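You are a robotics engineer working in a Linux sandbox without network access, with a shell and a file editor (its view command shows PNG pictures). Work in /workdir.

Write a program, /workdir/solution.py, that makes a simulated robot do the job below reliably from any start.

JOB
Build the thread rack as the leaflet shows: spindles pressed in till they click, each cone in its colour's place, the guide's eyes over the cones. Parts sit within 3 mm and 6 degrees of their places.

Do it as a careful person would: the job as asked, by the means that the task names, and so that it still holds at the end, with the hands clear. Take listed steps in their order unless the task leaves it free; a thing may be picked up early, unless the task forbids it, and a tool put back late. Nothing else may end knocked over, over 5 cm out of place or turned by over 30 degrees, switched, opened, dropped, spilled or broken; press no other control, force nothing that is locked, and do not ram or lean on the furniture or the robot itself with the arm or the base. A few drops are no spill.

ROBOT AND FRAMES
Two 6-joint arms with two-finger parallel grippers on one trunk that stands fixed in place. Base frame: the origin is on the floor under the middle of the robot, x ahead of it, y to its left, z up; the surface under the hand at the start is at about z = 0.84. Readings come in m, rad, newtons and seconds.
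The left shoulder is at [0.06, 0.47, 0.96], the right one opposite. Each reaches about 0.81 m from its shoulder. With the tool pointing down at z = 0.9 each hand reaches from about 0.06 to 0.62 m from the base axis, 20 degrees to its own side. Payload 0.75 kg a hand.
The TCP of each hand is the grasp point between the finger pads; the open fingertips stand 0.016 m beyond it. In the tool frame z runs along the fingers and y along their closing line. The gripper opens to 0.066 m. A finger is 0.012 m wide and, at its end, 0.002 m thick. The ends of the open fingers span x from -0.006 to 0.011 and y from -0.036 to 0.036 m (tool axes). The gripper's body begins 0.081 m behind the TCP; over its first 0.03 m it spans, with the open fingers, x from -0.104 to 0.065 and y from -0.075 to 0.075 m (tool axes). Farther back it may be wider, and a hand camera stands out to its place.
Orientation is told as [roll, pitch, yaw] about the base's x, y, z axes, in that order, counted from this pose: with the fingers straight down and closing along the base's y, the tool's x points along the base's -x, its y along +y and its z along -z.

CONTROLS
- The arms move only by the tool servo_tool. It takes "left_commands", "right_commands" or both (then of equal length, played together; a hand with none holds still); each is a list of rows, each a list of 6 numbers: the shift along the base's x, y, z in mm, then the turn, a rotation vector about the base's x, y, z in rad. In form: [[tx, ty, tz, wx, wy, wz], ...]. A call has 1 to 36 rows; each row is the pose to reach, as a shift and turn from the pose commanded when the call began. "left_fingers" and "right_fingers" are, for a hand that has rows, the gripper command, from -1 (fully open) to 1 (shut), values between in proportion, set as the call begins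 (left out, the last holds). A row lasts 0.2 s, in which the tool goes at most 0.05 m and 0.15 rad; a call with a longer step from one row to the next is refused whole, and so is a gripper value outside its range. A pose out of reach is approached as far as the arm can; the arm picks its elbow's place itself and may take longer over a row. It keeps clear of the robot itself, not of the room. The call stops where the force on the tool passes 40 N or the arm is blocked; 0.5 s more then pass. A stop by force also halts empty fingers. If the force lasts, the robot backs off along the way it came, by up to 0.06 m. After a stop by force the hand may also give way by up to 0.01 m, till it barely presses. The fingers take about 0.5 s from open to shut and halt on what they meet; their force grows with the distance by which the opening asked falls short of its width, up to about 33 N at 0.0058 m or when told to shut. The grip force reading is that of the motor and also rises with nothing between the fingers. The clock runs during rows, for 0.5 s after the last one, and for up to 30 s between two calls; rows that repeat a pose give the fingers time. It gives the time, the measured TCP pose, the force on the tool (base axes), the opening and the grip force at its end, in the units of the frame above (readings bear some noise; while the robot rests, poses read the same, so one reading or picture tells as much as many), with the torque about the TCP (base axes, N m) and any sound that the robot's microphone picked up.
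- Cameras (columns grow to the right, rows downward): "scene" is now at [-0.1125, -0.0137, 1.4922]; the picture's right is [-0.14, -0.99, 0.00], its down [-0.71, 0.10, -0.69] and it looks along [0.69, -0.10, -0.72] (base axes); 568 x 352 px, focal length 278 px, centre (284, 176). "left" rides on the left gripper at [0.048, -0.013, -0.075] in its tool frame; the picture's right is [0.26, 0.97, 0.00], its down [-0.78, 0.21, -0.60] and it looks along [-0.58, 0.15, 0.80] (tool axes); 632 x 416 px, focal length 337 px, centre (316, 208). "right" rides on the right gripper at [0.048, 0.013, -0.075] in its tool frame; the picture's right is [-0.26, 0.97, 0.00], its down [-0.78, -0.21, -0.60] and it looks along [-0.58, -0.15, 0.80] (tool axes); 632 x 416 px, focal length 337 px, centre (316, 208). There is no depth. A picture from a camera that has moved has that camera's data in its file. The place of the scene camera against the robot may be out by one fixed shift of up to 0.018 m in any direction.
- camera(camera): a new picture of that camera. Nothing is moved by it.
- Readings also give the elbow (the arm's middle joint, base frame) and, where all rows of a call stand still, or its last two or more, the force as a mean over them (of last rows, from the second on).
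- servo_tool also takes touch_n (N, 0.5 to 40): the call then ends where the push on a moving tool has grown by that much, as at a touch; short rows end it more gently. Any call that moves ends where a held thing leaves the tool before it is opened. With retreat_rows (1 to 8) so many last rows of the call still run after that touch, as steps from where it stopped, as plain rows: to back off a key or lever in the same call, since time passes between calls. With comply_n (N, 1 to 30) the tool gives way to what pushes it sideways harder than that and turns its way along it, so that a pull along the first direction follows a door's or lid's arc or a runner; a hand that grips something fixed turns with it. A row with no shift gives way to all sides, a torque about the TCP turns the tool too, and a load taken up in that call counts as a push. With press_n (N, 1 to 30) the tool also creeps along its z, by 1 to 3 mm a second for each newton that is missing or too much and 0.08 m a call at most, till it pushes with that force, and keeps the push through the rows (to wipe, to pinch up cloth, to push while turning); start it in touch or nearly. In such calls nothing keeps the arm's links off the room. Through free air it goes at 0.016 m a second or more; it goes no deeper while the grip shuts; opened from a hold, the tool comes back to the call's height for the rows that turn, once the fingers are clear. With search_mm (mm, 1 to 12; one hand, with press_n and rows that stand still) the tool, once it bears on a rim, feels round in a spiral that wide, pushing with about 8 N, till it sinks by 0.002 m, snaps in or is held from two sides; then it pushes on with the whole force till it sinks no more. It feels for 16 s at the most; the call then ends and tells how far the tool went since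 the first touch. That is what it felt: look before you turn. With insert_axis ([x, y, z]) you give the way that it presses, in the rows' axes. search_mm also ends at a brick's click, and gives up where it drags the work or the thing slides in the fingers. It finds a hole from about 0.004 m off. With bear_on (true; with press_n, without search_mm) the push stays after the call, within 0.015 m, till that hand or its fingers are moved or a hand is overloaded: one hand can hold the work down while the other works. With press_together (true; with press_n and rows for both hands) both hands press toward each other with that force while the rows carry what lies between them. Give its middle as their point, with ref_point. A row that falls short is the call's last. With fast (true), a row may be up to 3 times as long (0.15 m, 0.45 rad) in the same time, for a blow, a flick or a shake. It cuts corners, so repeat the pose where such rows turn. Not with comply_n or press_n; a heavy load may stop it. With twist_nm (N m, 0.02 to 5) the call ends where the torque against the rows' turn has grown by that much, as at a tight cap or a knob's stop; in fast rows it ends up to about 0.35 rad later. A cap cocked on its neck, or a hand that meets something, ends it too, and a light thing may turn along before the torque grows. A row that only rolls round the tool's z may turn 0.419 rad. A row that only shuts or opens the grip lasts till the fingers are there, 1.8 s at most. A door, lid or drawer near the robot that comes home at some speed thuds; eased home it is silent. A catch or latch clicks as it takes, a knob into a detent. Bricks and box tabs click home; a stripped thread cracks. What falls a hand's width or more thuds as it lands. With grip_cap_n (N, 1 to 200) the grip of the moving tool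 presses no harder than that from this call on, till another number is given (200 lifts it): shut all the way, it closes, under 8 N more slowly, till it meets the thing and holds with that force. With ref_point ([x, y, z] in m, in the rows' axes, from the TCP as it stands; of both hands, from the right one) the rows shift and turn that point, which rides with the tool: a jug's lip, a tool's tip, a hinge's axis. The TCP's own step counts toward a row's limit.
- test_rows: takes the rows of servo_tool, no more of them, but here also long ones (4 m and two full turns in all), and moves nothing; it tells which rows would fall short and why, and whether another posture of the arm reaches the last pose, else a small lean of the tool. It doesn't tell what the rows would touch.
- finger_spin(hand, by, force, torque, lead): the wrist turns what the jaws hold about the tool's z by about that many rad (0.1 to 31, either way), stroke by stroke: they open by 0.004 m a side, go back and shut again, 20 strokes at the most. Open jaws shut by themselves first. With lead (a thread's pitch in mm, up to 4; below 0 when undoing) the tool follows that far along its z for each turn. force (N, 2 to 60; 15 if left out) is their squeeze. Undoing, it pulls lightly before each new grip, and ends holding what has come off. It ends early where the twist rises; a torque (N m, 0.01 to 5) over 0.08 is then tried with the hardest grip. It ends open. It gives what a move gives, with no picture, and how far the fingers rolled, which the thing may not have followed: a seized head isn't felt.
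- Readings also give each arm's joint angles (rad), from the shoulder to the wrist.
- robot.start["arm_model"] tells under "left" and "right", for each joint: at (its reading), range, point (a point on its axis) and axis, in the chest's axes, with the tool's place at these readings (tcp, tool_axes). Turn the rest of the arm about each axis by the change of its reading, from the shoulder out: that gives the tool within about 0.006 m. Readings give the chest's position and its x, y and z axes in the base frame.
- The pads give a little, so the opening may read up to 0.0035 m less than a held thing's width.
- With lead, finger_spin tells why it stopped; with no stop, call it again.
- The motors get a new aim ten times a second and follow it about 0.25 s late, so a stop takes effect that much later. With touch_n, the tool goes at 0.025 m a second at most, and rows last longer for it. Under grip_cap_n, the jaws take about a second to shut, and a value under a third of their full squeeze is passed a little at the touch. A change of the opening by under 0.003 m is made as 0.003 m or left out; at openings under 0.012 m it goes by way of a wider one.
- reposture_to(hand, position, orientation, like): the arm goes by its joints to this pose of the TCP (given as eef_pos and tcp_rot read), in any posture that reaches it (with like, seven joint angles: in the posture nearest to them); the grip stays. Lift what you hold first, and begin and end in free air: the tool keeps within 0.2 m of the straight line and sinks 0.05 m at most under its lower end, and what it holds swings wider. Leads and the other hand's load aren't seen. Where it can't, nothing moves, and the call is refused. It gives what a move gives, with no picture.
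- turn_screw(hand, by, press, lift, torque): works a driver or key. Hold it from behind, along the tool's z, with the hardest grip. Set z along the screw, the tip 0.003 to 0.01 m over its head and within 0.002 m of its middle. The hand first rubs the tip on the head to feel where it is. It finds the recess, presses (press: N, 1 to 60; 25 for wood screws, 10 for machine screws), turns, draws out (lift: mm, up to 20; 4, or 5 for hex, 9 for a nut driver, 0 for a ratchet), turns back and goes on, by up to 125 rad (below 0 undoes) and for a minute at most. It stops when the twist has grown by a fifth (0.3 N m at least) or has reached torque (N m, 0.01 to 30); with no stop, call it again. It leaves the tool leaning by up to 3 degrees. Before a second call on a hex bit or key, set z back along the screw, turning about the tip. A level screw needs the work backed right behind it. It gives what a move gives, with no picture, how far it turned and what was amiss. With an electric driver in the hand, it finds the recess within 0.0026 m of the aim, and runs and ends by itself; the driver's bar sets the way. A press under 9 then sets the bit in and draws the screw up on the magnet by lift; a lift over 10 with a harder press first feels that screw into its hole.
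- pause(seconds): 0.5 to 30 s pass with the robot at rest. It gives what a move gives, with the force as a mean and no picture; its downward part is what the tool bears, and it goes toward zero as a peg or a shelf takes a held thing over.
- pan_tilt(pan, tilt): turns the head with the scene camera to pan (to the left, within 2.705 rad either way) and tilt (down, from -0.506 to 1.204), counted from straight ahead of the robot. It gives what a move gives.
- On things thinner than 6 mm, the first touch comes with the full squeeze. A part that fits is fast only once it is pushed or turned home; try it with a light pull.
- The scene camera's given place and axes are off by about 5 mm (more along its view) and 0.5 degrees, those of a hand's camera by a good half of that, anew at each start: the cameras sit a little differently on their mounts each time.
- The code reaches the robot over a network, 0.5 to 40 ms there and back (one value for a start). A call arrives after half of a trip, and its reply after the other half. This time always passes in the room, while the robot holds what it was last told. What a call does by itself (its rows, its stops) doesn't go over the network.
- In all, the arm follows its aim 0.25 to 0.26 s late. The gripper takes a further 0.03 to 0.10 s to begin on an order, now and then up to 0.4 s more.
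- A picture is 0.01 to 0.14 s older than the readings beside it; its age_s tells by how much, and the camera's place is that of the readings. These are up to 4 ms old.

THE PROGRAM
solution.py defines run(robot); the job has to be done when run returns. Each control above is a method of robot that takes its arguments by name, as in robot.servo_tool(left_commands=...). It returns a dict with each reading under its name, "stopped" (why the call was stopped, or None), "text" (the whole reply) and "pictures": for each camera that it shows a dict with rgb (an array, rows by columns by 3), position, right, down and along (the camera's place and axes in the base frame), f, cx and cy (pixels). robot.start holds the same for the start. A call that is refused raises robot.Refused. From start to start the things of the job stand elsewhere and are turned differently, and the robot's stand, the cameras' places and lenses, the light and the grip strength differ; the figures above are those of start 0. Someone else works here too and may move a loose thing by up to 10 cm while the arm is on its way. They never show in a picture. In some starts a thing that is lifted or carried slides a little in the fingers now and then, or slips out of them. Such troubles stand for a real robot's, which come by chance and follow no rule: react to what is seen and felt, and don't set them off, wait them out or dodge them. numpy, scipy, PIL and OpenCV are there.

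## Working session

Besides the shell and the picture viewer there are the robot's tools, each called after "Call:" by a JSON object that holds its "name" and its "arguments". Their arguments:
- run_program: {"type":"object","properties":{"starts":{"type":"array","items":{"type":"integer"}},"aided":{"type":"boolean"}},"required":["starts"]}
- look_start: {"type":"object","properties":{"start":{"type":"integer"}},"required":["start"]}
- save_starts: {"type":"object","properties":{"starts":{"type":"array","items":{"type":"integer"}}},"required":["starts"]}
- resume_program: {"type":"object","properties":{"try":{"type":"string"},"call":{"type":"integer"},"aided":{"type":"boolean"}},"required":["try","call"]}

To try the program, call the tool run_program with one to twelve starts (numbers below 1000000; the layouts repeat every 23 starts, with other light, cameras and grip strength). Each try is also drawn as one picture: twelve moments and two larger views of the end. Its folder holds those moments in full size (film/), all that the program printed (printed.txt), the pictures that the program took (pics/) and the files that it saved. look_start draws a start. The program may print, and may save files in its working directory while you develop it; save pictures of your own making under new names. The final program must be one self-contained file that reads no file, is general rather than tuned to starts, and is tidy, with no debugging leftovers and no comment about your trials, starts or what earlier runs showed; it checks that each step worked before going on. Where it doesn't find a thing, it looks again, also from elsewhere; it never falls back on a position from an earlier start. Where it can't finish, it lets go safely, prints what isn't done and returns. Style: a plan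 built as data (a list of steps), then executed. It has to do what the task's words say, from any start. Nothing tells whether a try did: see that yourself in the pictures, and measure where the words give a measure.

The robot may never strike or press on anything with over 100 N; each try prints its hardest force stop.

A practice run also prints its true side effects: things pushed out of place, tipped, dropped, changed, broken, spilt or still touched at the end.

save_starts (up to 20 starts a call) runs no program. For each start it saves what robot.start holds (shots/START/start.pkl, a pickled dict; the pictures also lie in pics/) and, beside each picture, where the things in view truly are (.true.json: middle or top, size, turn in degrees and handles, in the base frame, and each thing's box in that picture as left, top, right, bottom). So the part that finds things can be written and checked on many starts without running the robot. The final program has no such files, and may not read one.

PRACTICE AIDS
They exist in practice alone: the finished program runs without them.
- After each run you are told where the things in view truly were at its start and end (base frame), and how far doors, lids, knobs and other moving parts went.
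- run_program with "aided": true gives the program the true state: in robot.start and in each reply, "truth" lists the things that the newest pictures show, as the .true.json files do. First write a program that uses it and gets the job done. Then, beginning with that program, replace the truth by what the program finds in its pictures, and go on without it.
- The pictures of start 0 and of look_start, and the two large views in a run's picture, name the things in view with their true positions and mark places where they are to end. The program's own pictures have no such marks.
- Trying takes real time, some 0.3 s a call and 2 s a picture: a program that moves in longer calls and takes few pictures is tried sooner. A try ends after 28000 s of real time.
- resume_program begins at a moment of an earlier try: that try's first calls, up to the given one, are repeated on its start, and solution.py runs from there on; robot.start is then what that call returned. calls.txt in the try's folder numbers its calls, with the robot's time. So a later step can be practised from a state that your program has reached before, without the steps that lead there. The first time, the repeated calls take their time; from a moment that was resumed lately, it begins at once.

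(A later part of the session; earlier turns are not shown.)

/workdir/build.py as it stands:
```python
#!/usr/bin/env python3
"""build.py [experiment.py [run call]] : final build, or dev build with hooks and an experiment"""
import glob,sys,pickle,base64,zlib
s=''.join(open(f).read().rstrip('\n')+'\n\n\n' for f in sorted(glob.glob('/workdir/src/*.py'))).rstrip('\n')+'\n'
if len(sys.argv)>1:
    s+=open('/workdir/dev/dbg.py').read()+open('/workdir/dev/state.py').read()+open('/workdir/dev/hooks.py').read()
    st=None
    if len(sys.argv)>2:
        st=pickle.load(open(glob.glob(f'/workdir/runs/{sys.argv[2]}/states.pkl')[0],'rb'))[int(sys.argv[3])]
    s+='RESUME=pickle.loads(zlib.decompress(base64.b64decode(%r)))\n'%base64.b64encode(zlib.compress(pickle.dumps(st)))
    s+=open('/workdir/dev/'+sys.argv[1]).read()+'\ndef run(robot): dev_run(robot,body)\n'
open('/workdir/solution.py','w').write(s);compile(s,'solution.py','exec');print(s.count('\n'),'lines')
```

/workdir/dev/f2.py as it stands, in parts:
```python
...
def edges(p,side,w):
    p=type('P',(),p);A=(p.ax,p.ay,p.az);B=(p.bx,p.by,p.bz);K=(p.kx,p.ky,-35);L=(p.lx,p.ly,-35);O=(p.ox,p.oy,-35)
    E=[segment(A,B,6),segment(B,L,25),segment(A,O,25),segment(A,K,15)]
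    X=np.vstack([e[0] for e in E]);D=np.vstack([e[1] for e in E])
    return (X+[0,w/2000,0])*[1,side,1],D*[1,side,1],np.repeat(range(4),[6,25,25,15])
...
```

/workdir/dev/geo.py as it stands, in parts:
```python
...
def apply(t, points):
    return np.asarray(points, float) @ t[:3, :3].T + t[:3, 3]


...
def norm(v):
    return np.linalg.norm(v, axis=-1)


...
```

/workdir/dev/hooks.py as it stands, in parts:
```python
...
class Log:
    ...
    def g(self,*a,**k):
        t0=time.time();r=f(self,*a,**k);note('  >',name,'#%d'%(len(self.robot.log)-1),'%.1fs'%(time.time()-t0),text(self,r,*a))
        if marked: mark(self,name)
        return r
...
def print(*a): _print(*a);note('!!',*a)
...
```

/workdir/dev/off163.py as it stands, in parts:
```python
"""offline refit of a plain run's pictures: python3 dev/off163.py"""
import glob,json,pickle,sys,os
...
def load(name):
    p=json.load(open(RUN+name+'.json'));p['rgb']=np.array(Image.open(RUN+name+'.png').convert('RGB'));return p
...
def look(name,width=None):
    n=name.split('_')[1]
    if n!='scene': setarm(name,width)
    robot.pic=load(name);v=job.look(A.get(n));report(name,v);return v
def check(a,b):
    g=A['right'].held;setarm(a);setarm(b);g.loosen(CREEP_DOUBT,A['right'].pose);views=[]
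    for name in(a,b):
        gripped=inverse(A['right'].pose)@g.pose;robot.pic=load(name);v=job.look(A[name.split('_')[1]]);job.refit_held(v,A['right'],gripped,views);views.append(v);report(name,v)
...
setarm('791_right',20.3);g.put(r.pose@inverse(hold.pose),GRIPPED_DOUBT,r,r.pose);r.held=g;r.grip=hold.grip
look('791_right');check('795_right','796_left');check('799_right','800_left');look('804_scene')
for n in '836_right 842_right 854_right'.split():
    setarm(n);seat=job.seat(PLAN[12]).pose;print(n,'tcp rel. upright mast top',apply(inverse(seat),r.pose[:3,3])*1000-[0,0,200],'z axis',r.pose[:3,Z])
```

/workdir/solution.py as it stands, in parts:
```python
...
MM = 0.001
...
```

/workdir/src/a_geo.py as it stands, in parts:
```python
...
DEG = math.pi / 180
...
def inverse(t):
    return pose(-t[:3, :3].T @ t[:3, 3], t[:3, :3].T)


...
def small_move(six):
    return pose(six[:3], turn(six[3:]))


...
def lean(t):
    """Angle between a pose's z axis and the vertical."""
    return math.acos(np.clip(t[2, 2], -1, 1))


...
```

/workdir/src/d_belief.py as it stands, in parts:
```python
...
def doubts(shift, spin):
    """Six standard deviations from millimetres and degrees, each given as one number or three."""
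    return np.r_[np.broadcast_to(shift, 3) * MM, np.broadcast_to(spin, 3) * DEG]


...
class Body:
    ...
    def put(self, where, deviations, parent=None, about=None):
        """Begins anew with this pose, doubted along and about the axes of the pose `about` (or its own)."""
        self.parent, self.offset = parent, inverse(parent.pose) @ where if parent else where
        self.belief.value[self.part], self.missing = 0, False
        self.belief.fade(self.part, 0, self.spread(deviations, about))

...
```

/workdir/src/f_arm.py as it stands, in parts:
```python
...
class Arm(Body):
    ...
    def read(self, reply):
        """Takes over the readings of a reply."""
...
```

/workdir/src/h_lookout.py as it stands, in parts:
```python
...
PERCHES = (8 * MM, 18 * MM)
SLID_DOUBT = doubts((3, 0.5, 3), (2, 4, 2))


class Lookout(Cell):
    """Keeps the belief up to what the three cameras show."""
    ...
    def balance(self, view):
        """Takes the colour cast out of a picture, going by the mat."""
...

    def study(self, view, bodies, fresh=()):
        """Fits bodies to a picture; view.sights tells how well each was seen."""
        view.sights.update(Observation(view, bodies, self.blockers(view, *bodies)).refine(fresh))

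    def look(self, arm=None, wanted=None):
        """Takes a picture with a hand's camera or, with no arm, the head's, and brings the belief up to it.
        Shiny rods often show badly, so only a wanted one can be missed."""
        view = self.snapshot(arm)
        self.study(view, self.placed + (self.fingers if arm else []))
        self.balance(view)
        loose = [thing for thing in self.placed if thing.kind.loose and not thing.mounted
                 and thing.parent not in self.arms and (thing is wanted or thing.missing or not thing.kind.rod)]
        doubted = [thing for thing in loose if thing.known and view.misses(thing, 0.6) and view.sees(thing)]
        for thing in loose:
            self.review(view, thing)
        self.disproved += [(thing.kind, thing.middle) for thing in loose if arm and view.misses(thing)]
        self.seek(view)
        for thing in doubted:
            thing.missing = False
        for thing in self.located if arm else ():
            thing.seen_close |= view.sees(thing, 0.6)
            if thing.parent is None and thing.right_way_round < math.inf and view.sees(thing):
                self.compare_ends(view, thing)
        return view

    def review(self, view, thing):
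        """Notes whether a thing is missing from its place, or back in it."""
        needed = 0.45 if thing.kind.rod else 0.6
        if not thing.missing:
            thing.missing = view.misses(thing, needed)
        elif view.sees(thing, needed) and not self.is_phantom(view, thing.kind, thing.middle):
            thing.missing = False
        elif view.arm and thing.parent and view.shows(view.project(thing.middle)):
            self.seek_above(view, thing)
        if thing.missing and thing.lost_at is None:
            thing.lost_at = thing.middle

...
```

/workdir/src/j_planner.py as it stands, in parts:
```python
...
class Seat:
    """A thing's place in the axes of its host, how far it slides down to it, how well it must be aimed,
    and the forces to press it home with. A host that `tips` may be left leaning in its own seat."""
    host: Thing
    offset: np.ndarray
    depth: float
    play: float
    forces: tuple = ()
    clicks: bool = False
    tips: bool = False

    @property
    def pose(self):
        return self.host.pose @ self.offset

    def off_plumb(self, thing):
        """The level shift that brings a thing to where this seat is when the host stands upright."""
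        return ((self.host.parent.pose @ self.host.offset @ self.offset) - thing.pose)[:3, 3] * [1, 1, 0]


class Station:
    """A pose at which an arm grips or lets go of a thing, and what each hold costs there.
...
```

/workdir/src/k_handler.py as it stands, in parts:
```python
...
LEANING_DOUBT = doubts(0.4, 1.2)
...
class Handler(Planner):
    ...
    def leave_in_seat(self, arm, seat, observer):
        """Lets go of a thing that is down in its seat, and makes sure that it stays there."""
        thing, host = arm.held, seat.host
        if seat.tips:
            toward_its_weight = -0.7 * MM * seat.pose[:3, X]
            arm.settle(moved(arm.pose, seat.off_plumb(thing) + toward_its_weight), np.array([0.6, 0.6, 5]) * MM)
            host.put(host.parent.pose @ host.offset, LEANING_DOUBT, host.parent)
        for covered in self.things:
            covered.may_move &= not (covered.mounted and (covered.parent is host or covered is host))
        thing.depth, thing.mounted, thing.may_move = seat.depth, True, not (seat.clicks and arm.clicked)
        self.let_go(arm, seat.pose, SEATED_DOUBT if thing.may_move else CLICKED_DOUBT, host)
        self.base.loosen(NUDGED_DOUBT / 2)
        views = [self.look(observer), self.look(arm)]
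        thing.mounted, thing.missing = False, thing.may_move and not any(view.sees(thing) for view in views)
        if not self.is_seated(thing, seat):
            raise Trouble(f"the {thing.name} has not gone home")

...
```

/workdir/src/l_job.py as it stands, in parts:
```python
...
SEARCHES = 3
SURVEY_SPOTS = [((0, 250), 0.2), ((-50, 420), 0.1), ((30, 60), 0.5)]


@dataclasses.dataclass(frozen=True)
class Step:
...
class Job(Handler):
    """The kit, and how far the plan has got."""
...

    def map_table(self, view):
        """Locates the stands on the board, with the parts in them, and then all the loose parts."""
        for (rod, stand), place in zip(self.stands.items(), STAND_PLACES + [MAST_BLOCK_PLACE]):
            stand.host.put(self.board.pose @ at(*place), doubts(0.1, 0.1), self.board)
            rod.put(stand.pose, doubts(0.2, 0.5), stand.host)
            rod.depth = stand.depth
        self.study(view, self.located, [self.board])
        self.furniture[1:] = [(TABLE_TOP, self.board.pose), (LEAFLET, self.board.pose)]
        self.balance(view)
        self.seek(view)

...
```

```bash
cd /workdir && cat > dev/mastlean.py <<'E'
import pickle,glob,numpy as np,sys,math
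from scipy.spatial.transform import Rotation
names=['head','board','base','red','yel','blu']+['pad']*3+['hol']*3+['spi']*3+['gui','mas']
# belief layout: find the mast's part from the current program
src=''.join(open(f).read()+'\n' for f in sorted(glob.glob('/workdir/src/*.py')));exec(src)
class R:
    class Refused(Exception): pass
    start=pickle.load(open('/workdir/shots/163/start.pkl','rb'))
job=Job(R());P=job.mast.part;N=len(job.belief.value)
np.set_printoptions(precision=1,suppress=True,linewidth=220)
for d in sorted(glob.glob('/workdir/runs/03[346]_*')+glob.glob('/workdir/runs/043_*')):
    try: L=pickle.load(open(d+'/looks.pkl','rb'))
    except Exception: continue
    rows=[]
    for k,(arm,s) in sorted(L.items()):
        if len(s['v'])!=N: break
        done=[m[0] for m in s['m']]
        if 'mast' in done and 'guide' not in done:
            T=small_move(s['v'][P]);top=(apply(T,np.array([0,0,.2]))-[0,0,.2])*1000
            rows.append((k,top))
    if not rows: continue
    log=pickle.load(open(d+'/log.pkl','rb'))
    tilts=[]
    for k,_ in rows:
        if k<len(log):
            tilts+=[x['tilt'] for x in log[k][2].get('truth') or [] if x['name']=='square mast']
    print(d.split('/')[-1],'off',np.array([norm(t[:2]) for _,t in rows]),'zmax %.1f'%max(abs(t[2]) for _,t in rows),'true tilt',tilts,flush=True)
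E
time python3 dev/mastlean.py
```

```text
Traceback (most recent call last):
  File "/workdir/dev/mastlean.py", line 22, in <module>
    log=pickle.load(open(d+'/log.pkl','rb'))
                    ~~~~^^^^^^^^^^^^^^^^^^^
FileNotFoundError: [Errno 2] No such file or directory: '/workdir/runs/033_start48/log.pkl'

real	0m0.823s
user	0m0.802s
sys	0m0.162s
```

```bash
cd /workdir && python3 - <<'E'
s=open('dev/mastlean.py').read()
s=s.replace("log=pickle.load(open(d+'/log.pkl','rb'))","log=pickle.load(open(d+'/log.pkl','rb')) if glob.glob(d+'/log.pkl') else []")
s=s.replace("glob.glob('/workdir/runs/03[346]_*')","glob.glob('/workdir/runs/03[01346]_*')")
open('dev/mastlean.py','w').write(s)
E
time python3 dev/mastlean.py
```

```text
030_start30 off [0.6 0.6 0.5 0.5 0.5 0.5 0.5 0.5 0.5 0.5 0.4 0.5 0.5 0.5 0.6 0.5 0.5 0.5 0.5 0.5] zmax 0.6 true tilt []
030_start31 off [0.9 0.9 0.9 0.9 0.8 0.8 0.8 0.8 0.8 0.7 0.8 0.7 0.7 0.7 0.8 0.9 0.9 0.9 0.9 1. ] zmax 0.6 true tilt []
030_start35 off [0.4 0.4 0.3 0.3 0.3 0.4 0.3 0.3 0.3 0.4 0.4 0.4 0.4 0.4 0.4] zmax 0.4 true tilt []
030_start39 off [0.5 0.5 0.5 0.4 0.4 0.5 0.5 0.6 0.6 0.6 0.7] zmax 0.8 true tilt []
030_start40 off [0.8 0.8 0.8 0.8 0.7 0.7 0.8 0.8 0.8 0.8 0.9] zmax 0.5 true tilt []
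030_start44 off [0.5 0.1 0.1 0.1 0.  0.1 0.4 0.4 0.3 0.3 5.3] zmax 1.2 true tilt []
030_start45 off [0.2 0.1 0.1 0.1 0.1 0.4 0.2 0.2 0.2 0.2 0.2] zmax 0.6 true tilt []
030_start52 off [0.9 1.  0.9 0.9 0.9 0.8 0.8 0.8 0.8 0.8 0.9] zmax 0.5 true tilt []
031_start37 off [0.9 0.9 0.9 0.9 0.8 0.8 0.8 0.8 0.8 0.8 0.8 0.8 0.7 0.7 0.7 0.6 0.6 0.6 0.7 0.7] zmax 0.5 true tilt []
031_start38 off [0.5 0.5 0.5 0.5 0.5 0.5 0.4 0.4 0.4 0.4 0.5] zmax 0.6 true tilt []
031_start41 off [0.5 0.5 0.5 0.5 0.5 0.6 0.4 0.3 0.3 0.4 5.1] zmax 1.0 true tilt []
031_start43 off [0.5 0.5 0.5 0.5 0.5 0.5 0.4 0.4 0.4 0.4 0.4 0.4 0.5 0.5 0.5 0.5 0.5 0.5 0.5 0.6] zmax 0.5 true tilt []
031_start46 off [0.3 0.2 0.2 0.2 0.2 0.4 0.3 0.3 0.3 0.3 0.3] zmax 0.9 true tilt []
031_start47 off [1.5 1.4 1.3 1.2 1.3 1.3 1.3 1.3 1.3 1.3 6.6] zmax 1.2 true tilt []
031_start49 off [0.9 0.9 0.9 0.9 0.8 0.8 0.8 0.8 0.8 0.8 0.8 0.7 0.6 0.5 0.7 0.9 0.9 0.9 0.9 0.9] zmax 0.7 true tilt []
031_start50 off [0.7 0.7 0.7 0.7 0.7 0.7 0.6 0.5 0.5 0.4 0.4 0.4 0.4 0.4 5.6] zmax 0.7 true tilt []
031_start57 off [1.  1.  0.8 0.8 0.8 0.8 0.8 0.8 0.8 0.9 0.9] zmax 0.8 true tilt []
031_start59 off [0.3 0.3 0.3 0.3 0.3 0.3 0.3 0.4 0.4 0.4 5. ] zmax 1.3 true tilt []
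031_start65 off [0.6 0.6 0.6 0.6 0.6 0.6 0.5 0.6 0.6 0.6 0.6] zmax 0.8 true tilt []
033_start48 off [0.4 0.4 0.4 0.4 0.4 0.4 0.4 0.4 0.4 0.  5.6 5.7 5.8 5.8 0.  5.6 2.9 2.9 3.1 3.1 3.  2.9 7.5 6.8 0.8 0.5 0.5 2.7 0.  6.1 6.2 6.2 6.2 0.  2.2] zmax 8.2 true tilt []
033_start51 off [0.6 0.6 0.6 0.6 0.6 0.6 0.6 0.5 0.5 0.  1.6] zmax 0.7 true tilt []
033_start53 off [0.2 0.3 0.3 0.3 0.3 0.3 0.3 0.3 0.3 0.3 0.3 0.3 0.3 0.3 0.2 0.1 0.1 0.1 0.  6.9 7.  7.  7.  0.  1.7 5.9 6.  6.  0.  0.6] zmax 0.4 true tilt []
033_start54 off [0.5 0.5 0.4 0.4 0.4 0.4 0.4 0.4 0.4 0.3 0.3 0.3 0.2 0.2 0.4 0.3 0.3 0.3 0.  1.2] zmax 0.6 true tilt []
033_start55 off [0.2 0.3 0.2 0.2 0.2 0.1 0.1 0.1 0.1 0.  5.9 5.9 5.8 5.8 0.  0.8 5.4 5.5 5.7 0.  1.3 6.1 6.2 6.2 0.  4.6 5.6 5.7 5.7 5.7 0.  2.3] zmax 0.4 true tilt []
033_start56 off [0.6 0.5 0.6 0.6 0.5 0.5 0.4 0.4 0.4 0.  5.6 5.3 5.3 5.3 0.  1.9 5.3 5.3 5.3 0.  4.4 5.8 5.8 5.8 0.  0.3] zmax 1.1 true tilt []
033_start62 off [0.4 0.4 0.4 0.4 0.4 0.3 0.2 0.1 0.2 0.  4.7 4.8 4.8 4.8 0.  1.8 5.1 5.1 5.1 0.  3.  6.1 6.1 6.  0.  2.5] zmax 0.8 true tilt []
033_start63 off [0.7 0.7 0.7 0.7 0.7 0.6 0.6 0.6 0.6 0.  2.7] zmax 1.0 true tilt []
033_start67 off [0.3 0.3 0.4 0.4 0.4 0.3 0.2 0.2 0.2 0.  0.7] zmax 0.4 true tilt []
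034_start60 off [0.9 0.9 0.9 0.9 0.9 0.9 0.9 0.9 0.9 0.8 0.8 0.8 0.8 0.7 0.7 0.8 0.7 1.  1.  1.  0.  1. ] zmax 0.3 true tilt [0, 0, 0, 0, 0, 0, 0, 0, 0, 0, 0, 0, 0, 0, 0, 0, 0, 0, 0, 0, 0, 0]
034_start61 off [1.  1.  1.  1.  1.  1.  0.9 1.  1.  0.  3.5 2.9 2.9 3.  0.  2.4] zmax 0.3 true tilt [0, 0, 0, 0, 0, 0, 0, 0, 0, 1, 1, 1, 1, 0, 0, 0]
034_start64 off [0.2 0.2 0.3 0.3 0.3 0.3 0.3 0.3 0.3 0.  0.9] zmax 0.6 true tilt [0, 0, 0, 0, 0, 0, 0, 0, 0, 0, 0]
034_start66 off [0.1 0.1 0.1 0.1 0.1 0.  0.  0.  0.  0.  0.  0.1 0.1 0.1 0.1 0.2 0.3 0.2 0.  1.5] zmax 0.4 true tilt [0, 0, 0, 0, 0, 0, 0, 0, 0, 0, 0, 0, 0, 0, 0, 0, 0, 0, 0, 0]
034_start69 off [1.  1.  1.  0.9 0.9 0.9 0.9 1.  1.  0.  1.4] zmax 0.7 true tilt [0, 0, 0, 0, 0, 0, 0, 0, 0, 0, 0]
034_start70 off [0.9 0.9 0.9 0.8 0.8 0.8 0.9 1.  1.  0.  1.2] zmax 0.5 true tilt [0, 0, 0, 0, 0, 0, 0, 0, 0, 0, 0]
034_start71 off [1.3 1.3 1.2 1.3 1.3 0.9 0.8 0.8 0.8 0.  2.2] zmax 0.8 true tilt [0, 0, 0, 0, 0, 0, 0, 0, 0, 0, 0]
034_start77 off [1.  1.  1.  1.  1.  1.  1.  1.  1.  1.  1.  1.  0.7 0.7 0.9 0.9 0.9 0.9 0.  1.3] zmax 0.7 true tilt [0, 0, 0, 0, 0, 0, 0, 0, 0, 0, 0, 0, 0, 0, 0, 0]
034_start81 off [0.9 0.8 0.8 0.8 0.8 0.7 0.7 0.7 0.7 0.  1.7] zmax 0.5 true tilt [0, 0, 0, 0, 0, 0, 0, 0, 0, 0, 0]
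034_start91 off [0.9 0.9 0.9 0.9 0.9 0.8 0.7 0.7 0.7 0.  0.9] zmax 0.8 true tilt [0, 0, 0, 0, 0, 0, 0, 0, 0, 0, 0]
034_start98 off [1.1 0.9 0.8 0.8 0.8 0.8 0.8 0.8 0.7 0.  1.7] zmax 0.6 true tilt [0, 0, 0, 0, 0, 0, 0, 0, 0, 0, 0]
036_start72 off [0.5 0.6 0.5 0.5 0.5 0.5 0.5 0.5 0.5 0.5 0.5 0.5 0.5 0.5 0.6 0.7 0.7 0.7 0.  1.3] zmax 0.7 true tilt [0, 0, 0, 0, 0, 0, 0, 0, 0, 0, 0, 0, 0, 0, 0, 0, 0, 0, 0, 0]
036_start74 off [0.9 0.9 0.9 0.9 0.9 0.8 0.9 0.9 0.9 0.  1.8] zmax 0.0 true tilt [0, 0, 0, 0, 0, 0, 0, 0, 0, 0, 0]
036_start76 off [0.7 0.7 0.7 0.6 0.6 0.6 0.6 0.6 0.6 0.6 0.6 0.6 0.6 0.6 0.8 0.7 0.7 0.7 0.  1.1] zmax 0.7 true tilt [0, 0, 0, 0, 0, 0, 0, 0, 0, 0, 0, 0, 0, 0, 0, 0, 0, 0, 0, 0]
036_start78 off [0.7 0.7 0.7 0.7 0.7 0.5 0.5 0.5 0.5 0.  1.1] zmax 0.5 true tilt [0, 0, 0, 0, 0, 0, 0, 0, 0, 0, 0]
036_start80 off [0.5 0.6 0.6 0.5 0.5 0.5 7.3 8.1 8.2 8.  8.3 7.1 6.6 6.6 6.7 0.9 0.8 1.9 0.  0.6 0.9 1.  0.7 0.6 0.4 0.4 0.4 0.4 0.4 0.  1.8] zmax 1.8 true tilt [0, 0, 0, 0, 0, 0, 0, 0, 0, 0, 0, 0, 0, 0, 0, 0, 1, 1, 0, 0, 0, 0, 0, 0, 0, 0, 0, 0, 0, 0, 0]
036_start82 off [0.8 0.7 0.7 0.7 0.7 0.6 0.6 0.6 0.6 0.  2.6] zmax 0.8 true tilt [0, 0, 0, 0, 0, 0, 0, 0, 0, 0, 0]
036_start86 off [0.4 0.7 0.7 0.7 0.7 1.2 0.6 0.5 0.6 0.  0.5] zmax 0.9 true tilt [0, 0, 0, 0, 0, 0, 0, 0, 0, 0, 0]
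036_start88 off [0.7 0.7 0.7 0.7 0.7 0.7 0.8 0.8 0.8 0.  0.9] zmax 0.1 true tilt [0, 0, 0, 0, 0, 0, 0, 0, 0, 0, 0]
036_start90 off [0.5 0.5 0.5 0.5 0.4 0.3 0.3 0.4 0.3 0.  2. ] zmax 0.9 true tilt [0, 0, 0, 0, 0, 0, 0, 0, 0, 0, 0]
036_start93 off [0.7 0.7 0.7 0.5 0.5 0.5 0.5 0.5 0.5 0.  1.3] zmax 0.6 true tilt [0, 0, 0, 0, 0, 0, 0, 0, 0, 0, 0]
036_start96 off [0.8 0.8 0.8 0.8 0.8 0.8 0.7 0.7 0.7 0.9 0.6 0.7 0.7 0.  0.9] zmax 0.5 true tilt [0, 0, 0, 0, 0, 0, 0, 0, 0, 0, 0, 0, 0, 0, 0]
043_start123 off [0.5 0.4 0.4 0.4 0.4 0.4 0.4 0.4 0.4 0.4 0.4 0.4 0.4 0.4 0.5 0.5 0.5 0.5 0.5 0.  3.5 3.6 3.6 3.5 0.  0.5] zmax 0.5 true tilt [0, 0, 0, 0, 0, 0, 0, 0, 0, 0, 0, 0, 0, 0, 0, 0, 0, 0, 0, 1, 1, 1, 1, 1, 0, 0]
043_start128 off [0.5 0.5 0.5 0.4 0.4 0.4 0.4 0.4 0.5 0.5 0.  1. ] zmax 0.7 true tilt [0, 0, 0, 0, 0, 0, 0, 0, 0, 0, 0, 0]
043_start132 off [0.7 0.7 0.7 0.7 0.7 0.6 0.6 0.6 0.6 0.6 0.  2.7] zmax 0.6 true tilt [0, 0, 0, 0, 0, 0, 0, 0, 0, 0, 0, 0]
043_start133 off [0.5 0.5 0.5 0.4 0.4 0.4 0.3 0.3 0.3 0.3 0.  5.7 5.8 5.7 5.7 0.  3.8 5.9 5.9 6.  0.  0.5] zmax 0.7 true tilt [0, 0, 0, 0, 0, 0, 0, 0, 0, 0, 2, 2, 2, 2, 2, 2, 2, 2, 2, 0, 0, 0]
043_start134 off [0.2 0.2 0.2 0.2 0.2 0.2 0.2 0.2 0.2 0.2 0.  2.3] zmax 0.4 true tilt [0, 0, 0, 0, 0, 0, 0, 0, 0, 0, 0, 0]
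043_start135 off [1.  1.  0.9 0.9 0.9 0.9 0.9 0.9 0.9 0.9 0.9 0.9 0.9 0.9 0.8 0.8 0.8 0.8 0.8 0.6 0.6 0.6 0.6 0.7 0.7 0.  0.8] zmax 0.5 true tilt [0, 0, 0, 0, 0, 0, 0, 0, 0, 0, 0, 0, 0, 0, 0, 0, 0, 0, 0, 0, 0, 0, 0, 0, 0, 0, 0]
043_start136 off [0.4 0.4 0.4 0.4 0.3 0.6 0.3 0.4 0.4 0.4 0.  3.6 3.7 3.7 3.6 0.  0.9] zmax 0.8 true tilt [0, 0, 0, 0, 0, 0, 0, 0, 0, 0, 1, 1, 1, 1, 1, 0, 0]
043_start137 off [0.9 0.9 0.9 0.9 0.8 0.8 0.8 0.8 0.9 0.9 0.  1.3] zmax 0.3 true tilt [0, 0, 0, 0, 0, 0, 0, 0, 0, 0, 0, 0]
043_start138 off [0.2 0.3 0.2 0.2 0.2 0.2 0.2 0.2 0.2 0.2 0.  1.3] zmax 0.4 true tilt [0, 0, 0, 0, 0, 0, 0, 0, 0, 0, 0, 0]
043_start139 off [0.5 0.5 0.4 0.3 0.3 0.3 0.3 0.3 0.3 0.3 0.3 0.3 0.4 0.3 0.4 0.4 0.  5.5 5.4 5.5 5.5 0.  1.1] zmax 0.6 true tilt [0, 0, 0, 0, 0, 0, 0, 0, 0, 0, 0, 0, 0, 0, 0, 0, 2, 2, 2, 2, 1, 0, 0]
043_start140 off [6.4 6.4 6.4 6.4 6.4 6.6 6.6 6.6 6.6 6.6 0.  0.8] zmax 0.6 true tilt [2, 2, 2, 2, 2, 2, 2, 2, 2, 2, 0, 0]
043_start141 off [0.3 0.3 0.4 0.4 0.4 0.4 0.4 0.4 0.4 0.4 0.4 0.4 0.4 0.4 0.5 0.5 0.5 0.5 0.5 0.  0.5] zmax 0.9 true tilt [0, 0, 0, 0, 0, 0, 0, 0, 0, 0, 0, 0, 0, 0, 0, 0, 0, 0, 0, 0, 0]
real	0m8.316s
user	0m4.129s
sys	0m2.857s
```

```bash
cd /workdir && python3 - <<'E'
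s=open('src/h_lookout.py').read()
s=s.replace("""SLID_DOUBT = doubts((3, 0.5, 3), (2, 4, 2))
""","""SLID_DOUBT = doubts((3, 0.5, 3), (2, 4, 2))
UPRIGHT_DOUBT = doubts(0.4, 0.3)
SOCKET_LEAN = 2.6 * DEG
""")
s=s.replace("""        self.study(view, self.placed + (self.fingers if arm else []))
        self.balance(view)
""","""        self.study(view, self.placed + (self.fingers if arm else []))
        self.reject_false_leans()
        self.balance(view)
""")
s=s.replace("""    def review(self, view, thing):
""","""    def reject_false_leans(self):
        \"\"\"A mounted rod that seems to lean more than its socket allows has been fitted to the wrong edges.\"\"\"
        for thing in self.placed:
            if thing.mounted and thing.kind.rod and lean(inverse(thing.nominal) @ thing.pose) > SOCKET_LEAN:
                thing.put(thing.nominal, UPRIGHT_DOUBT, thing.parent)

    def review(self, view, thing):
""")
open('src/h_lookout.py','w').write(s)
s=open('src/d_belief.py').read()
s=s.replace("""    @property
    def pose(self):
        own = self.offset @ small_move(self.belief.value[self.part])
        return self.parent.pose @ own if self.parent else own
""","""    @property
    def pose(self):
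        own = self.offset @ small_move(self.belief.value[self.part])
        return self.parent.pose @ own if self.parent else own

    @property
    def nominal(self):
        \"\"\"The pose without its own correction.\"\"\"
        return self.parent.pose @ self.offset if self.parent else self.offset
""")
open('src/d_belief.py','w').write(s)
s=open('src/j_planner.py').read()
s=s.replace("return ((self.host.parent.pose @ self.host.offset @ self.offset) - thing.pose)[:3, 3] * [1, 1, 0]","return (self.host.nominal @ self.offset - thing.pose)[:3, 3] * [1, 1, 0]")
open('src/j_planner.py','w').write(s)
s=open('src/k_handler.py').read()
s=s.replace("host.put(host.parent.pose @ host.offset, LEANING_DOUBT, host.parent)","host.put(host.nominal, LEANING_DOUBT, host.parent)")
open('src/k_handler.py','w').write(s)
s=open('dev/off163.py').read()
s=s[:s.index("look('791_right');")]+'''look('791_right')
fix=Lookout.reject_false_leans
def trial(seed,fixed,forced=False):
    if not fixed: Lookout.reject_false_leans=lambda s:None
    rng=np.random.default_rng(seed);b=job.belief
    w,V=np.linalg.eigh(b.cov);b.value=b.value+V@(np.sqrt(np.maximum(w,0))*rng.normal(size=len(w)))*1.5
    b.cov=b.cov*rng.choice([.3,1])
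    out=[];globals()['report']=lambda n,v:out.append(apply(inverse(job.mast.nominal)@job.mast.pose,np.array([0,0,.2]))*1000-[0,0,200])
    check('795_right','796_left');check('799_right','800_left')
    print(seed,'fixed' if fixed else 'old',*out,flush=True);return max(norm(o) for o in out)
def forked(*a):
    p=os.fork()
    if p==0: os._exit(int(trial(*a)>9))
    return p
for s in range(0,24,2):
    for seed,p in [(k,forked(k,False)) for k in(s,s+1)]:
        if os.waitpid(p,0)[1]: os.waitpid(forked(seed,True),0)
'''
open('dev/off163b.py','w').write("import os;os.environ['OMP_NUM_THREADS']=os.environ['OPENBLAS_NUM_THREADS']='1';import cv2;cv2.setNumThreads(0)\n"+s)
E
diff -r bak/src053 src; grep -n "def lean" -A3 src/a_geo.py; time timeout 560 python3 dev/off163b.py | tail -32
```

```text
diff -r bak/src053/d_belief.py src/d_belief.py
43a44,48
>     def nominal(self):
>         """The pose without its own correction."""
>         return self.parent.pose @ self.offset if self.parent else self.offset
> 
>     @property
diff -r bak/src053/h_lookout.py src/h_lookout.py
13a14,15
> UPRIGHT_DOUBT = doubts(0.4, 0.3)
> SOCKET_LEAN = 2.6 * DEG
55a58
>         self.reject_false_leans()
70a74,79
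> 
>     def reject_false_leans(self):
>         """A mounted rod that seems to lean more than its socket allows has been fitted to the wrong edges."""
>         for thing in self.placed:
>             if thing.mounted and thing.kind.rod and lean(inverse(thing.nominal) @ thing.pose) > SOCKET_LEAN:
>                 thing.put(thing.nominal, UPRIGHT_DOUBT, thing.parent)
diff -r bak/src053/j_planner.py src/j_planner.py
29c29
<         return ((self.host.parent.pose @ self.host.offset @ self.offset) - thing.pose)[:3, 3] * [1, 1, 0]
---
>         return (self.host.nominal @ self.offset - thing.pose)[:3, 3] * [1, 1, 0]
diff -r bak/src053/k_handler.py src/k_handler.py
266c266
<             host.put(host.parent.pose @ host.offset, LEANING_DOUBT, host.parent)
---
>             host.put(host.nominal, LEANING_DOUBT, host.parent)
103:def lean(t):
104-    """Angle between a pose's z axis and the vertical."""
105-    return math.acos(np.clip(t[2, 2], -1, 1))
106-
782_right bas74/64 gui75/284 fin79/78 fin90/78 | masttop [-1.4 -0.1  0.7] guide [-162.1    0.2 -217.8]
791_right bas81/111 red81/56 gui80/173 fin50/77 fin82/65 | masttop [-1.4 -0.1  0.7] guide [-161.4    0.  -185.2]
1 old [-1.5 -2.1  0.4] [ 2.1 -1.7  3. ] [ 2.8 -1.9  2.9] [ 2.8 -1.9  2.9]
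0 old [-3.1 -3.8  0.7] [ 2.5 -2.1  2.9] [-3.6 -5.7  3. ] [ 2.5 -2.  11.4]
0 fixed [-3.1 -3.8  0.7] [ 2.5 -2.1  2.9] [-3.6 -5.7  3. ] [ 2.5 -2.  11.4]
2 old [-2.6 -4.1  0.4] [ 2.2 -1.6  3. ] [ 3.5 -2.1  2.7] [ 3.4 -1.9  2.8]
3 old [ 0.9  0.  -0.3] [ 4.3 -2.3  2. ] [ 1.7 -1.1  2.6] [ 1.6 -1.1  2.8]
4 old [-2.1 -3.5 -0.7] [ 4.2 -2.2  2.5] [ 3.2 -1.7  2.8] [ 3.2 -1.7  2.8]
5 old [-1.7 -2.3  1.6] [ 2.8 -1.3  2.6] [ 2.7 -1.2  2.7] [ 2.8 -1.2  2.8]
7 old [-3.4 -3.8  1.6] [ 1.2 -1.5  3.4] [-1.1 -0.5  3.9] [-1.1 -0.4  3.9]
6 old [ -2.9 -16.4   0.2] [ -2.3 -16.7   1.6] [ -2.5 -16.7   1.5] [-4.9 -4.4  1.8]
6 fixed [-0. -0.  0.] [ 0.3 -0.2  0.1] [-0.6  0.3  0.3] [-0.7  0.2  0.4]
8 old [-2.4 -2.  -0.4] [ 3.3 -1.   2.7] [ 2.7 -0.7  2.9] [ 2.7 -0.7  2.9]
9 old [-5.8 -3.7  0.3] [ 0.8 -0.8  3.4] [-3.6 -4.8  3.4] [ 2.1 -1.1 11.5]
9 fixed [-5.8 -3.7  0.3] [ 0.8 -0.8  3.4] [-3.6 -4.8  3.4] [ 2.1 -1.1 11.5]
10 old [-3.6 -4.  -0.4] [ 1.9 -1.8  3. ] [ 1.2 -1.4  3.2] [ 1.1 -1.3  3.2]
11 old [-3.1 -3.7  1.1] [ 1.7 -1.5  3.4] [ 1.  -1.1  3.6] [ 1.1 -1.1  3.5]
12 old [-3.1 -3.5  0.8] [ 1.9 -1.2  3. ] [ 1.  -0.8  3.2] [ 0.8 -0.7  3.3]
13 old [ 0.5 -1.8  0.3] [-0.4 -1.2  3.2] [-0.6 -0.9  3.3] [-0.6 -0.7  3.5]
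14 old [-0.9 -3.   1.3] [ 2.8 -2.2  2.8] [-3.7 -5.5  3. ] [ 1.9 -1.6 11.6]
15 old [-1.1 -3.7  0.1] [ 2.  -2.7  3.2] [ 1.6 -2.4  3.3] [ 1.6 -2.3  3.4]
14 fixed [-0.9 -3.   1.3] [ 2.8 -2.2  2.8] [-3.7 -5.5  3. ] [ 1.9 -1.6 11.6]
17 old [-2.3 -3.6 -0.6] [ 2.1 -1.5  3.2] [ 1.6 -1.2  3.4] [ 1.5 -1.1  3.4]
16 old [-3.8 -3.   1. ] [ 2.6 -1.5  2.7] [ 3.1 -1.7  2.6] [ 3.3 -1.8  2.7]
18 old [-0.2 -0.9 -0.1] [-0.2 -0.8 -0. ] [-0.3 -0.7 -0. ] [-0.3 -0.6  0.1]
19 old [ 0.5 -1.9  0.4] [ 3.6 -2.1  2.8] [-2.8 -5.8  2.9] [ 3.  -1.8 11.4]
19 fixed [ 0.5 -1.9  0.4] [ 3.6 -2.1  2.8] [-2.8 -5.8  2.9] [ 3.  -1.8 11.4]
20 old [-1.1 -1.5  0.7] [-1.6 -0.3  3.5] [-1.6 -0.2  3.6] [-1.6  0.1  3.7]
21 old [-3.6 -3.4 -1.4] [ 2.  -2.2  3.3] [ 1.5 -1.9  3.4] [ 1.5 -1.8  3.4]
23 old [-5.8 -3.3 -0.8] [ 2.3 -1.6  3. ] [-0.9 -0.2  3.7] [-1.1 -0.1  3.8]
22 old [-0.6 -3.7  1.6] [ 2.8 -2.3  2.9] [-3.4 -4.7  3. ] [ 2.2 -1.9 11.6]
22 fixed [-0.6 -3.7  1.6] [ 2.8 -2.3  2.9] [-3.4 -4.7  3. ] [ 2.2 -1.9 11.6]
real	6m28.817s
user	9m35.013s
sys	0m3.571s
```

```bash
cd /workdir && cmp solution.py bak/solution053.py && echo "solution.py is the tested build"; diff -r bak/src053 src | head -40; grep -n "mast\|guide\|!!" runs/033_start48/detail.txt | tail -60 | cut -c1-200
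```

```text
solution.py is the tested build
diff -r bak/src053/d_belief.py src/d_belief.py
43a44,48
>     def nominal(self):
>         """The pose without its own correction."""
>         return self.parent.pose @ self.offset if self.parent else self.offset
> 
>     @property
diff -r bak/src053/h_lookout.py src/h_lookout.py
13a14,15
> UPRIGHT_DOUBT = doubts(0.4, 0.3)
> SOCKET_LEAN = 2.6 * DEG
55a58
>         self.reject_false_leans()
70a74,79
> 
>     def reject_false_leans(self):
>         """A mounted rod that seems to lean more than its socket allows has been fitted to the wrong edges."""
>         for thing in self.placed:
>             if thing.mounted and thing.kind.rod and lean(inverse(thing.nominal) @ thing.pose) > SOCKET_LEAN:
>                 thing.put(thing.nominal, UPRIGHT_DOUBT, thing.parent)
diff -r bak/src053/j_planner.py src/j_planner.py
29c29
<         return ((self.host.parent.pose @ self.host.offset @ self.offset) - thing.pose)[:3, 3] * [1, 1, 0]
---
>         return (self.host.nominal @ self.offset - thing.pose)[:3, 3] * [1, 1, 0]
diff -r bak/src053/k_handler.py src/k_handler.py
266c266
<             host.put(host.parent.pose @ host.offset, LEANING_DOUBT, host.parent)
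---
>             host.put(host.nominal, LEANING_DOUBT, host.parent)
59:#77 look right 38.6s boa94/20 bas99/12[-1 -1 0] pad77/134[1 0 0] pad93/103[0 0 0] spi55/112[0 -1 17] spi66/12[0 -1 0] gui39/57[-1 0 0] fin87/76 fin97/76 LOST: guide
60:#79 look right 47.1s boa97/15 pad54/67[1 0 0] pad91/104[0 0 0] spi52/125[0 -1 17] spi69/14[0 -1 0] fin87/76 fin97/76 LOST: guide
69:#89 look right 9.7s boa95/25 pad71/128[1 0 0] pad95/81[0 0 0] spi30/107[-1 -2 17] spi86/39[0 -1 0] fin48/71 fin89/58 LOST: guide
73:#96 look right 29.7s boa99/13 bas91/200[-1 -1 0] spi83/52[-2 -1 0] spi53/96[-1 -2 1] fin56/70 fin97/57 LOST: guide
207:#231 look right 43.2s boa97/13 bas90/286[-1 -1 0] pad76/89[-1 -1 1] hol92/121[-2 -1 0] spi73/47[-2 -1 0] spi45/45[-1 -1 0] spi91/13[-1 -1 0] gui39/160[-1 0 0] fin83/66 fin94/65 LOST: guide
320:#353 look right 13.9s pad63/100[0 0 0] gui31/58[-1 -1 0] fin75/74 fin92/77 LOST: guide
331:#365 look right 9.1s pad77/98[-1 0 -1] gui32/58[-1 -1 0] fin77/67 fin95/65 LOST: guide
334:#371 look right 37.4s boa95/24 bas87/182[0 -1 0] pad77/98[0 -1 -1] pad94/14[0 -2 0] pad85/17[0 -2 1] spi62/23[0 -1 0] gui34/86[-1 -1 0] fin95/67 fin95/65 LOST: guide
350:#387 look right 24.7s boa99/14 bas87/109[0 -1 0] pad78/89[0 -1 0] pad74/30[0 -2 1] spi74/21[0 -1 0] spi68/50[0 -1 0] gui19/77[-1 -1 0] fin96/67 fin97/65 LOST: guide
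363:#401 look right 32.5s bas92/80[0 -1 0] pad86/110[0 -1 1] pad81/63[0 -2 1] spi56/37[0 -1 0] spi61/107[0 -1 0] gui30/96[-1 -1 0] fin89/74 fin97/77 LOST: guide
366:#402 look head 18.3s boa95/70 bas83/48[0 -1 0] hol98/19[-2 -1 0] gui87/123[-1 -1 0] mas84/50[1 -1 0] LOST: guide
408:#447 look right 23.8s bas84/96[0 -2 0] pad90/79[0 -2 0] pad91/46[0 -2 1] hol84/127[0 -2 0] spi60/105[0 -2 0] spi60/76[1 -1 0] gui39/139[0 -2 0] fin91/76 fin98/77 LOST: guide
411:#448 look head 19.5s boa96/82 bas90/52[0 -2 0] yel95/17[-2 -1 0] pad93/18[0 -2 0] pad95/24[0 -2 1] hol95/39[-1 -1 0] gui84/120[0 -2 -1] LOST: guide
414:#450 look right 28.1s bas48/127[0 -2 0] pad71/43[0 -2 1] hol96/33[-1 -2 0] hol87/146[-1 -1 0] spi71/23[-1 -1 0] gui54/174[0 -2 0] fin96/76 fin93/77 LOST: guide
415:#452 look right 32.9s bas91/75[0 -2 0] pad71/34[0 -2 1] hol97/35[-1 -2 0] hol82/150[-1 -1 0] gui56/85[0 -2 0] fin96/76 fin87/77 LOST: guide
644:  > plan_legs #689 1.1s mast L70/90(1.1)+R70/185(1.3)
654:  > grasp #701 18.2s True mast w 11.2 F 25
659:  > plan_legs #706 0.3s mast L70/90(0.6)+R70/185(1.3)
667:  > grasp #720 22.9s True mast w 11.2 F 25
670:  > plan_legs #723 0.0s mast R70/185(0.7)
699:== call 760 t=1563 mast socket [0.2 0.3 0.4]
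701:  > plan_legs #761 0.0s guide R50/13(1.8)
709:  > grasp #771 20.2s True guide w 21.1 F 25
713:  > plan_legs #775 0.0s guide R50/13(1.0)
753:  > grasp #817 19.4s True guide w 21.3 F 25
758:!! guide, socket: the guide has not gone home
761:  > plan_legs #826 0.0s guide R70/16(1.4)
767:  > grasp #834 21.9s True guide w 21.1 F 26
771:  > plan_legs #838 0.0s guide R70/16(1.0)
828:  > grasp #898 26.0s True guide w 21.1 F 25
836:== call 906 t=1733 guide socket [1.1 0.  2.1]
837:!! The thread rack is built.
838:!! calls 909 pics 204 t 1745.2 real 5074
```

```bash
cd /workdir && cp bak/src053/h_lookout.py src/h_lookout.py && python3 - <<'E'
s=open('src/l_job.py').read()
s=s.replace("""SURVEY_SPOTS = [((0, 250), 0.2), ((-50, 420), 0.1), ((30, 60), 0.5)]
""","""SURVEY_SPOTS = [((0, 250), 0.2), ((-50, 420), 0.1), ((30, 60), 0.5)]
SOCKET_LEAN, SOCKET_RISE = 3 * DEG, 2.5 * MM
UPRIGHT_DOUBT = doubts(0.4, 0.3)
""")
s=s.replace("""    def map_table(self, view):
""","""    def study(self, view, bodies, fresh=()):
        \"\"\"Also undoes a fit that takes the bare, mounted mast farther than its socket lets it go.\"\"\"
        super().study(view, bodies, fresh)
        if self.mast in self.done.values() and not any(thing.parent is self.mast for thing in self.things):
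            off = inverse(self.mast.nominal) @ self.mast.pose
            if lean(off) > SOCKET_LEAN or abs(off[Z, 3]) > SOCKET_RISE:
                self.mast.put(self.mast.nominal, UPRIGHT_DOUBT, self.mast.parent)

    def map_table(self, view):
""")
open('src/l_job.py','w').write(s)
s=open('dev/off163b.py').read()
s=s.replace("fix=Lookout.reject_false_leans\n","").replace("    if not fixed: Lookout.reject_false_leans=lambda s:None\n","")
s=s.replace("print(seed,'fixed' if fixed else 'old',*out,flush=True)","print(seed,*out,'guide',apply(inverse(job.mast.nominal),g.pose[:3,3])*1000-[0,0,200],flush=True)")
s=s[:s.index("for s in range(0,24,2):")]+"""for pair in((0,6),(9,14),(19,22)):
    for p in [forked(k,True) for k in pair]: os.waitpid(p,0)
"""
open('dev/off163c.py','w').write(s)
E
diff -r bak/src053 src; time timeout 400 python3 dev/off163c.py | tail -7; ./build.py; python3 -m pyflakes solution.py 2>&1 | head; awk 'length>120' solution.py | wc -l
```

```text
diff -r bak/src053/d_belief.py src/d_belief.py
43a44,48
>     def nominal(self):
>         """The pose without its own correction."""
>         return self.parent.pose @ self.offset if self.parent else self.offset
> 
>     @property
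diff -r bak/src053/j_planner.py src/j_planner.py
29c29
<         return ((self.host.parent.pose @ self.host.offset @ self.offset) - thing.pose)[:3, 3] * [1, 1, 0]
---
>         return (self.host.nominal @ self.offset - thing.pose)[:3, 3] * [1, 1, 0]
diff -r bak/src053/k_handler.py src/k_handler.py
266c266
<             host.put(host.parent.pose @ host.offset, LEANING_DOUBT, host.parent)
---
>             host.put(host.nominal, LEANING_DOUBT, host.parent)
diff -r bak/src053/l_job.py src/l_job.py
7a8,9
> SOCKET_LEAN, SOCKET_RISE = 3 * DEG, 2.5 * MM
> UPRIGHT_DOUBT = doubts(0.4, 0.3)
43a46,53
> 
>     def study(self, view, bodies, fresh=()):
>         """Also undoes a fit that takes the bare, mounted mast farther than its socket lets it go."""
>         super().study(view, bodies, fresh)
>         if self.mast in self.done.values() and not any(thing.parent is self.mast for thing in self.things):
>             off = inverse(self.mast.nominal) @ self.mast.pose
>             if lean(off) > SOCKET_LEAN or abs(off[Z, 3]) > SOCKET_RISE:
>                 self.mast.put(self.mast.nominal, UPRIGHT_DOUBT, self.mast.parent)
791_right bas81/111 red81/56 gui80/173 fin50/77 fin82/65 | masttop [-1.4 -0.1  0.7] guide [-161.4    0.  -185.2]
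0 [-3.1 -3.8  0.7] [0. 0. 0.] [-0.2 -0.2 -0. ] [-0.6 -0.4  0.3] guide [-0.  -3.5  8.8]
6 [-0. -0.  0.] [ 0.3 -0.2  0.1] [-0.6  0.3  0.3] [-0.7  0.2  0.4] guide [-0.4 -2.7  9.1]
14 [-0.9 -3.   1.3] [0. 0. 0.] [-0.1 -0.1 -0. ] [-0.5 -0.4  0.2] guide [-0.  -3.4  8.8]
9 [-5.8 -3.7  0.3] [-0.  0.  0.] [-0.4  0.2 -0. ] [-0.4  0.1  0.2] guide [ 0.2 -2.9  8.8]
22 [-0.6 -3.7  1.6] [-0. -0.  0.] [-0.  -0.6 -0. ] [-0.2 -0.6  0.3] guide [ 0.2 -3.7  8.8]
19 [ 0.5 -1.9  0.4] [ 0. -0.  0.] [-0.  -0.3 -0. ] [ 0.1 -0.4  0.2] guide [ 0.9 -3.6  8.8]
2485 lines
python3.13: No module named pyflakes
0
real	2m10.132s
user	2m52.025s
sys	0m0.922s
```

```bash
cd /workdir && cp solution.py bak/solution054.py && cp -r src bak/src054 && ls runs shots | grep -E "(start|^)(16[6-9]|17[0-6]|186)$"; echo checked
```

```text
checked
```

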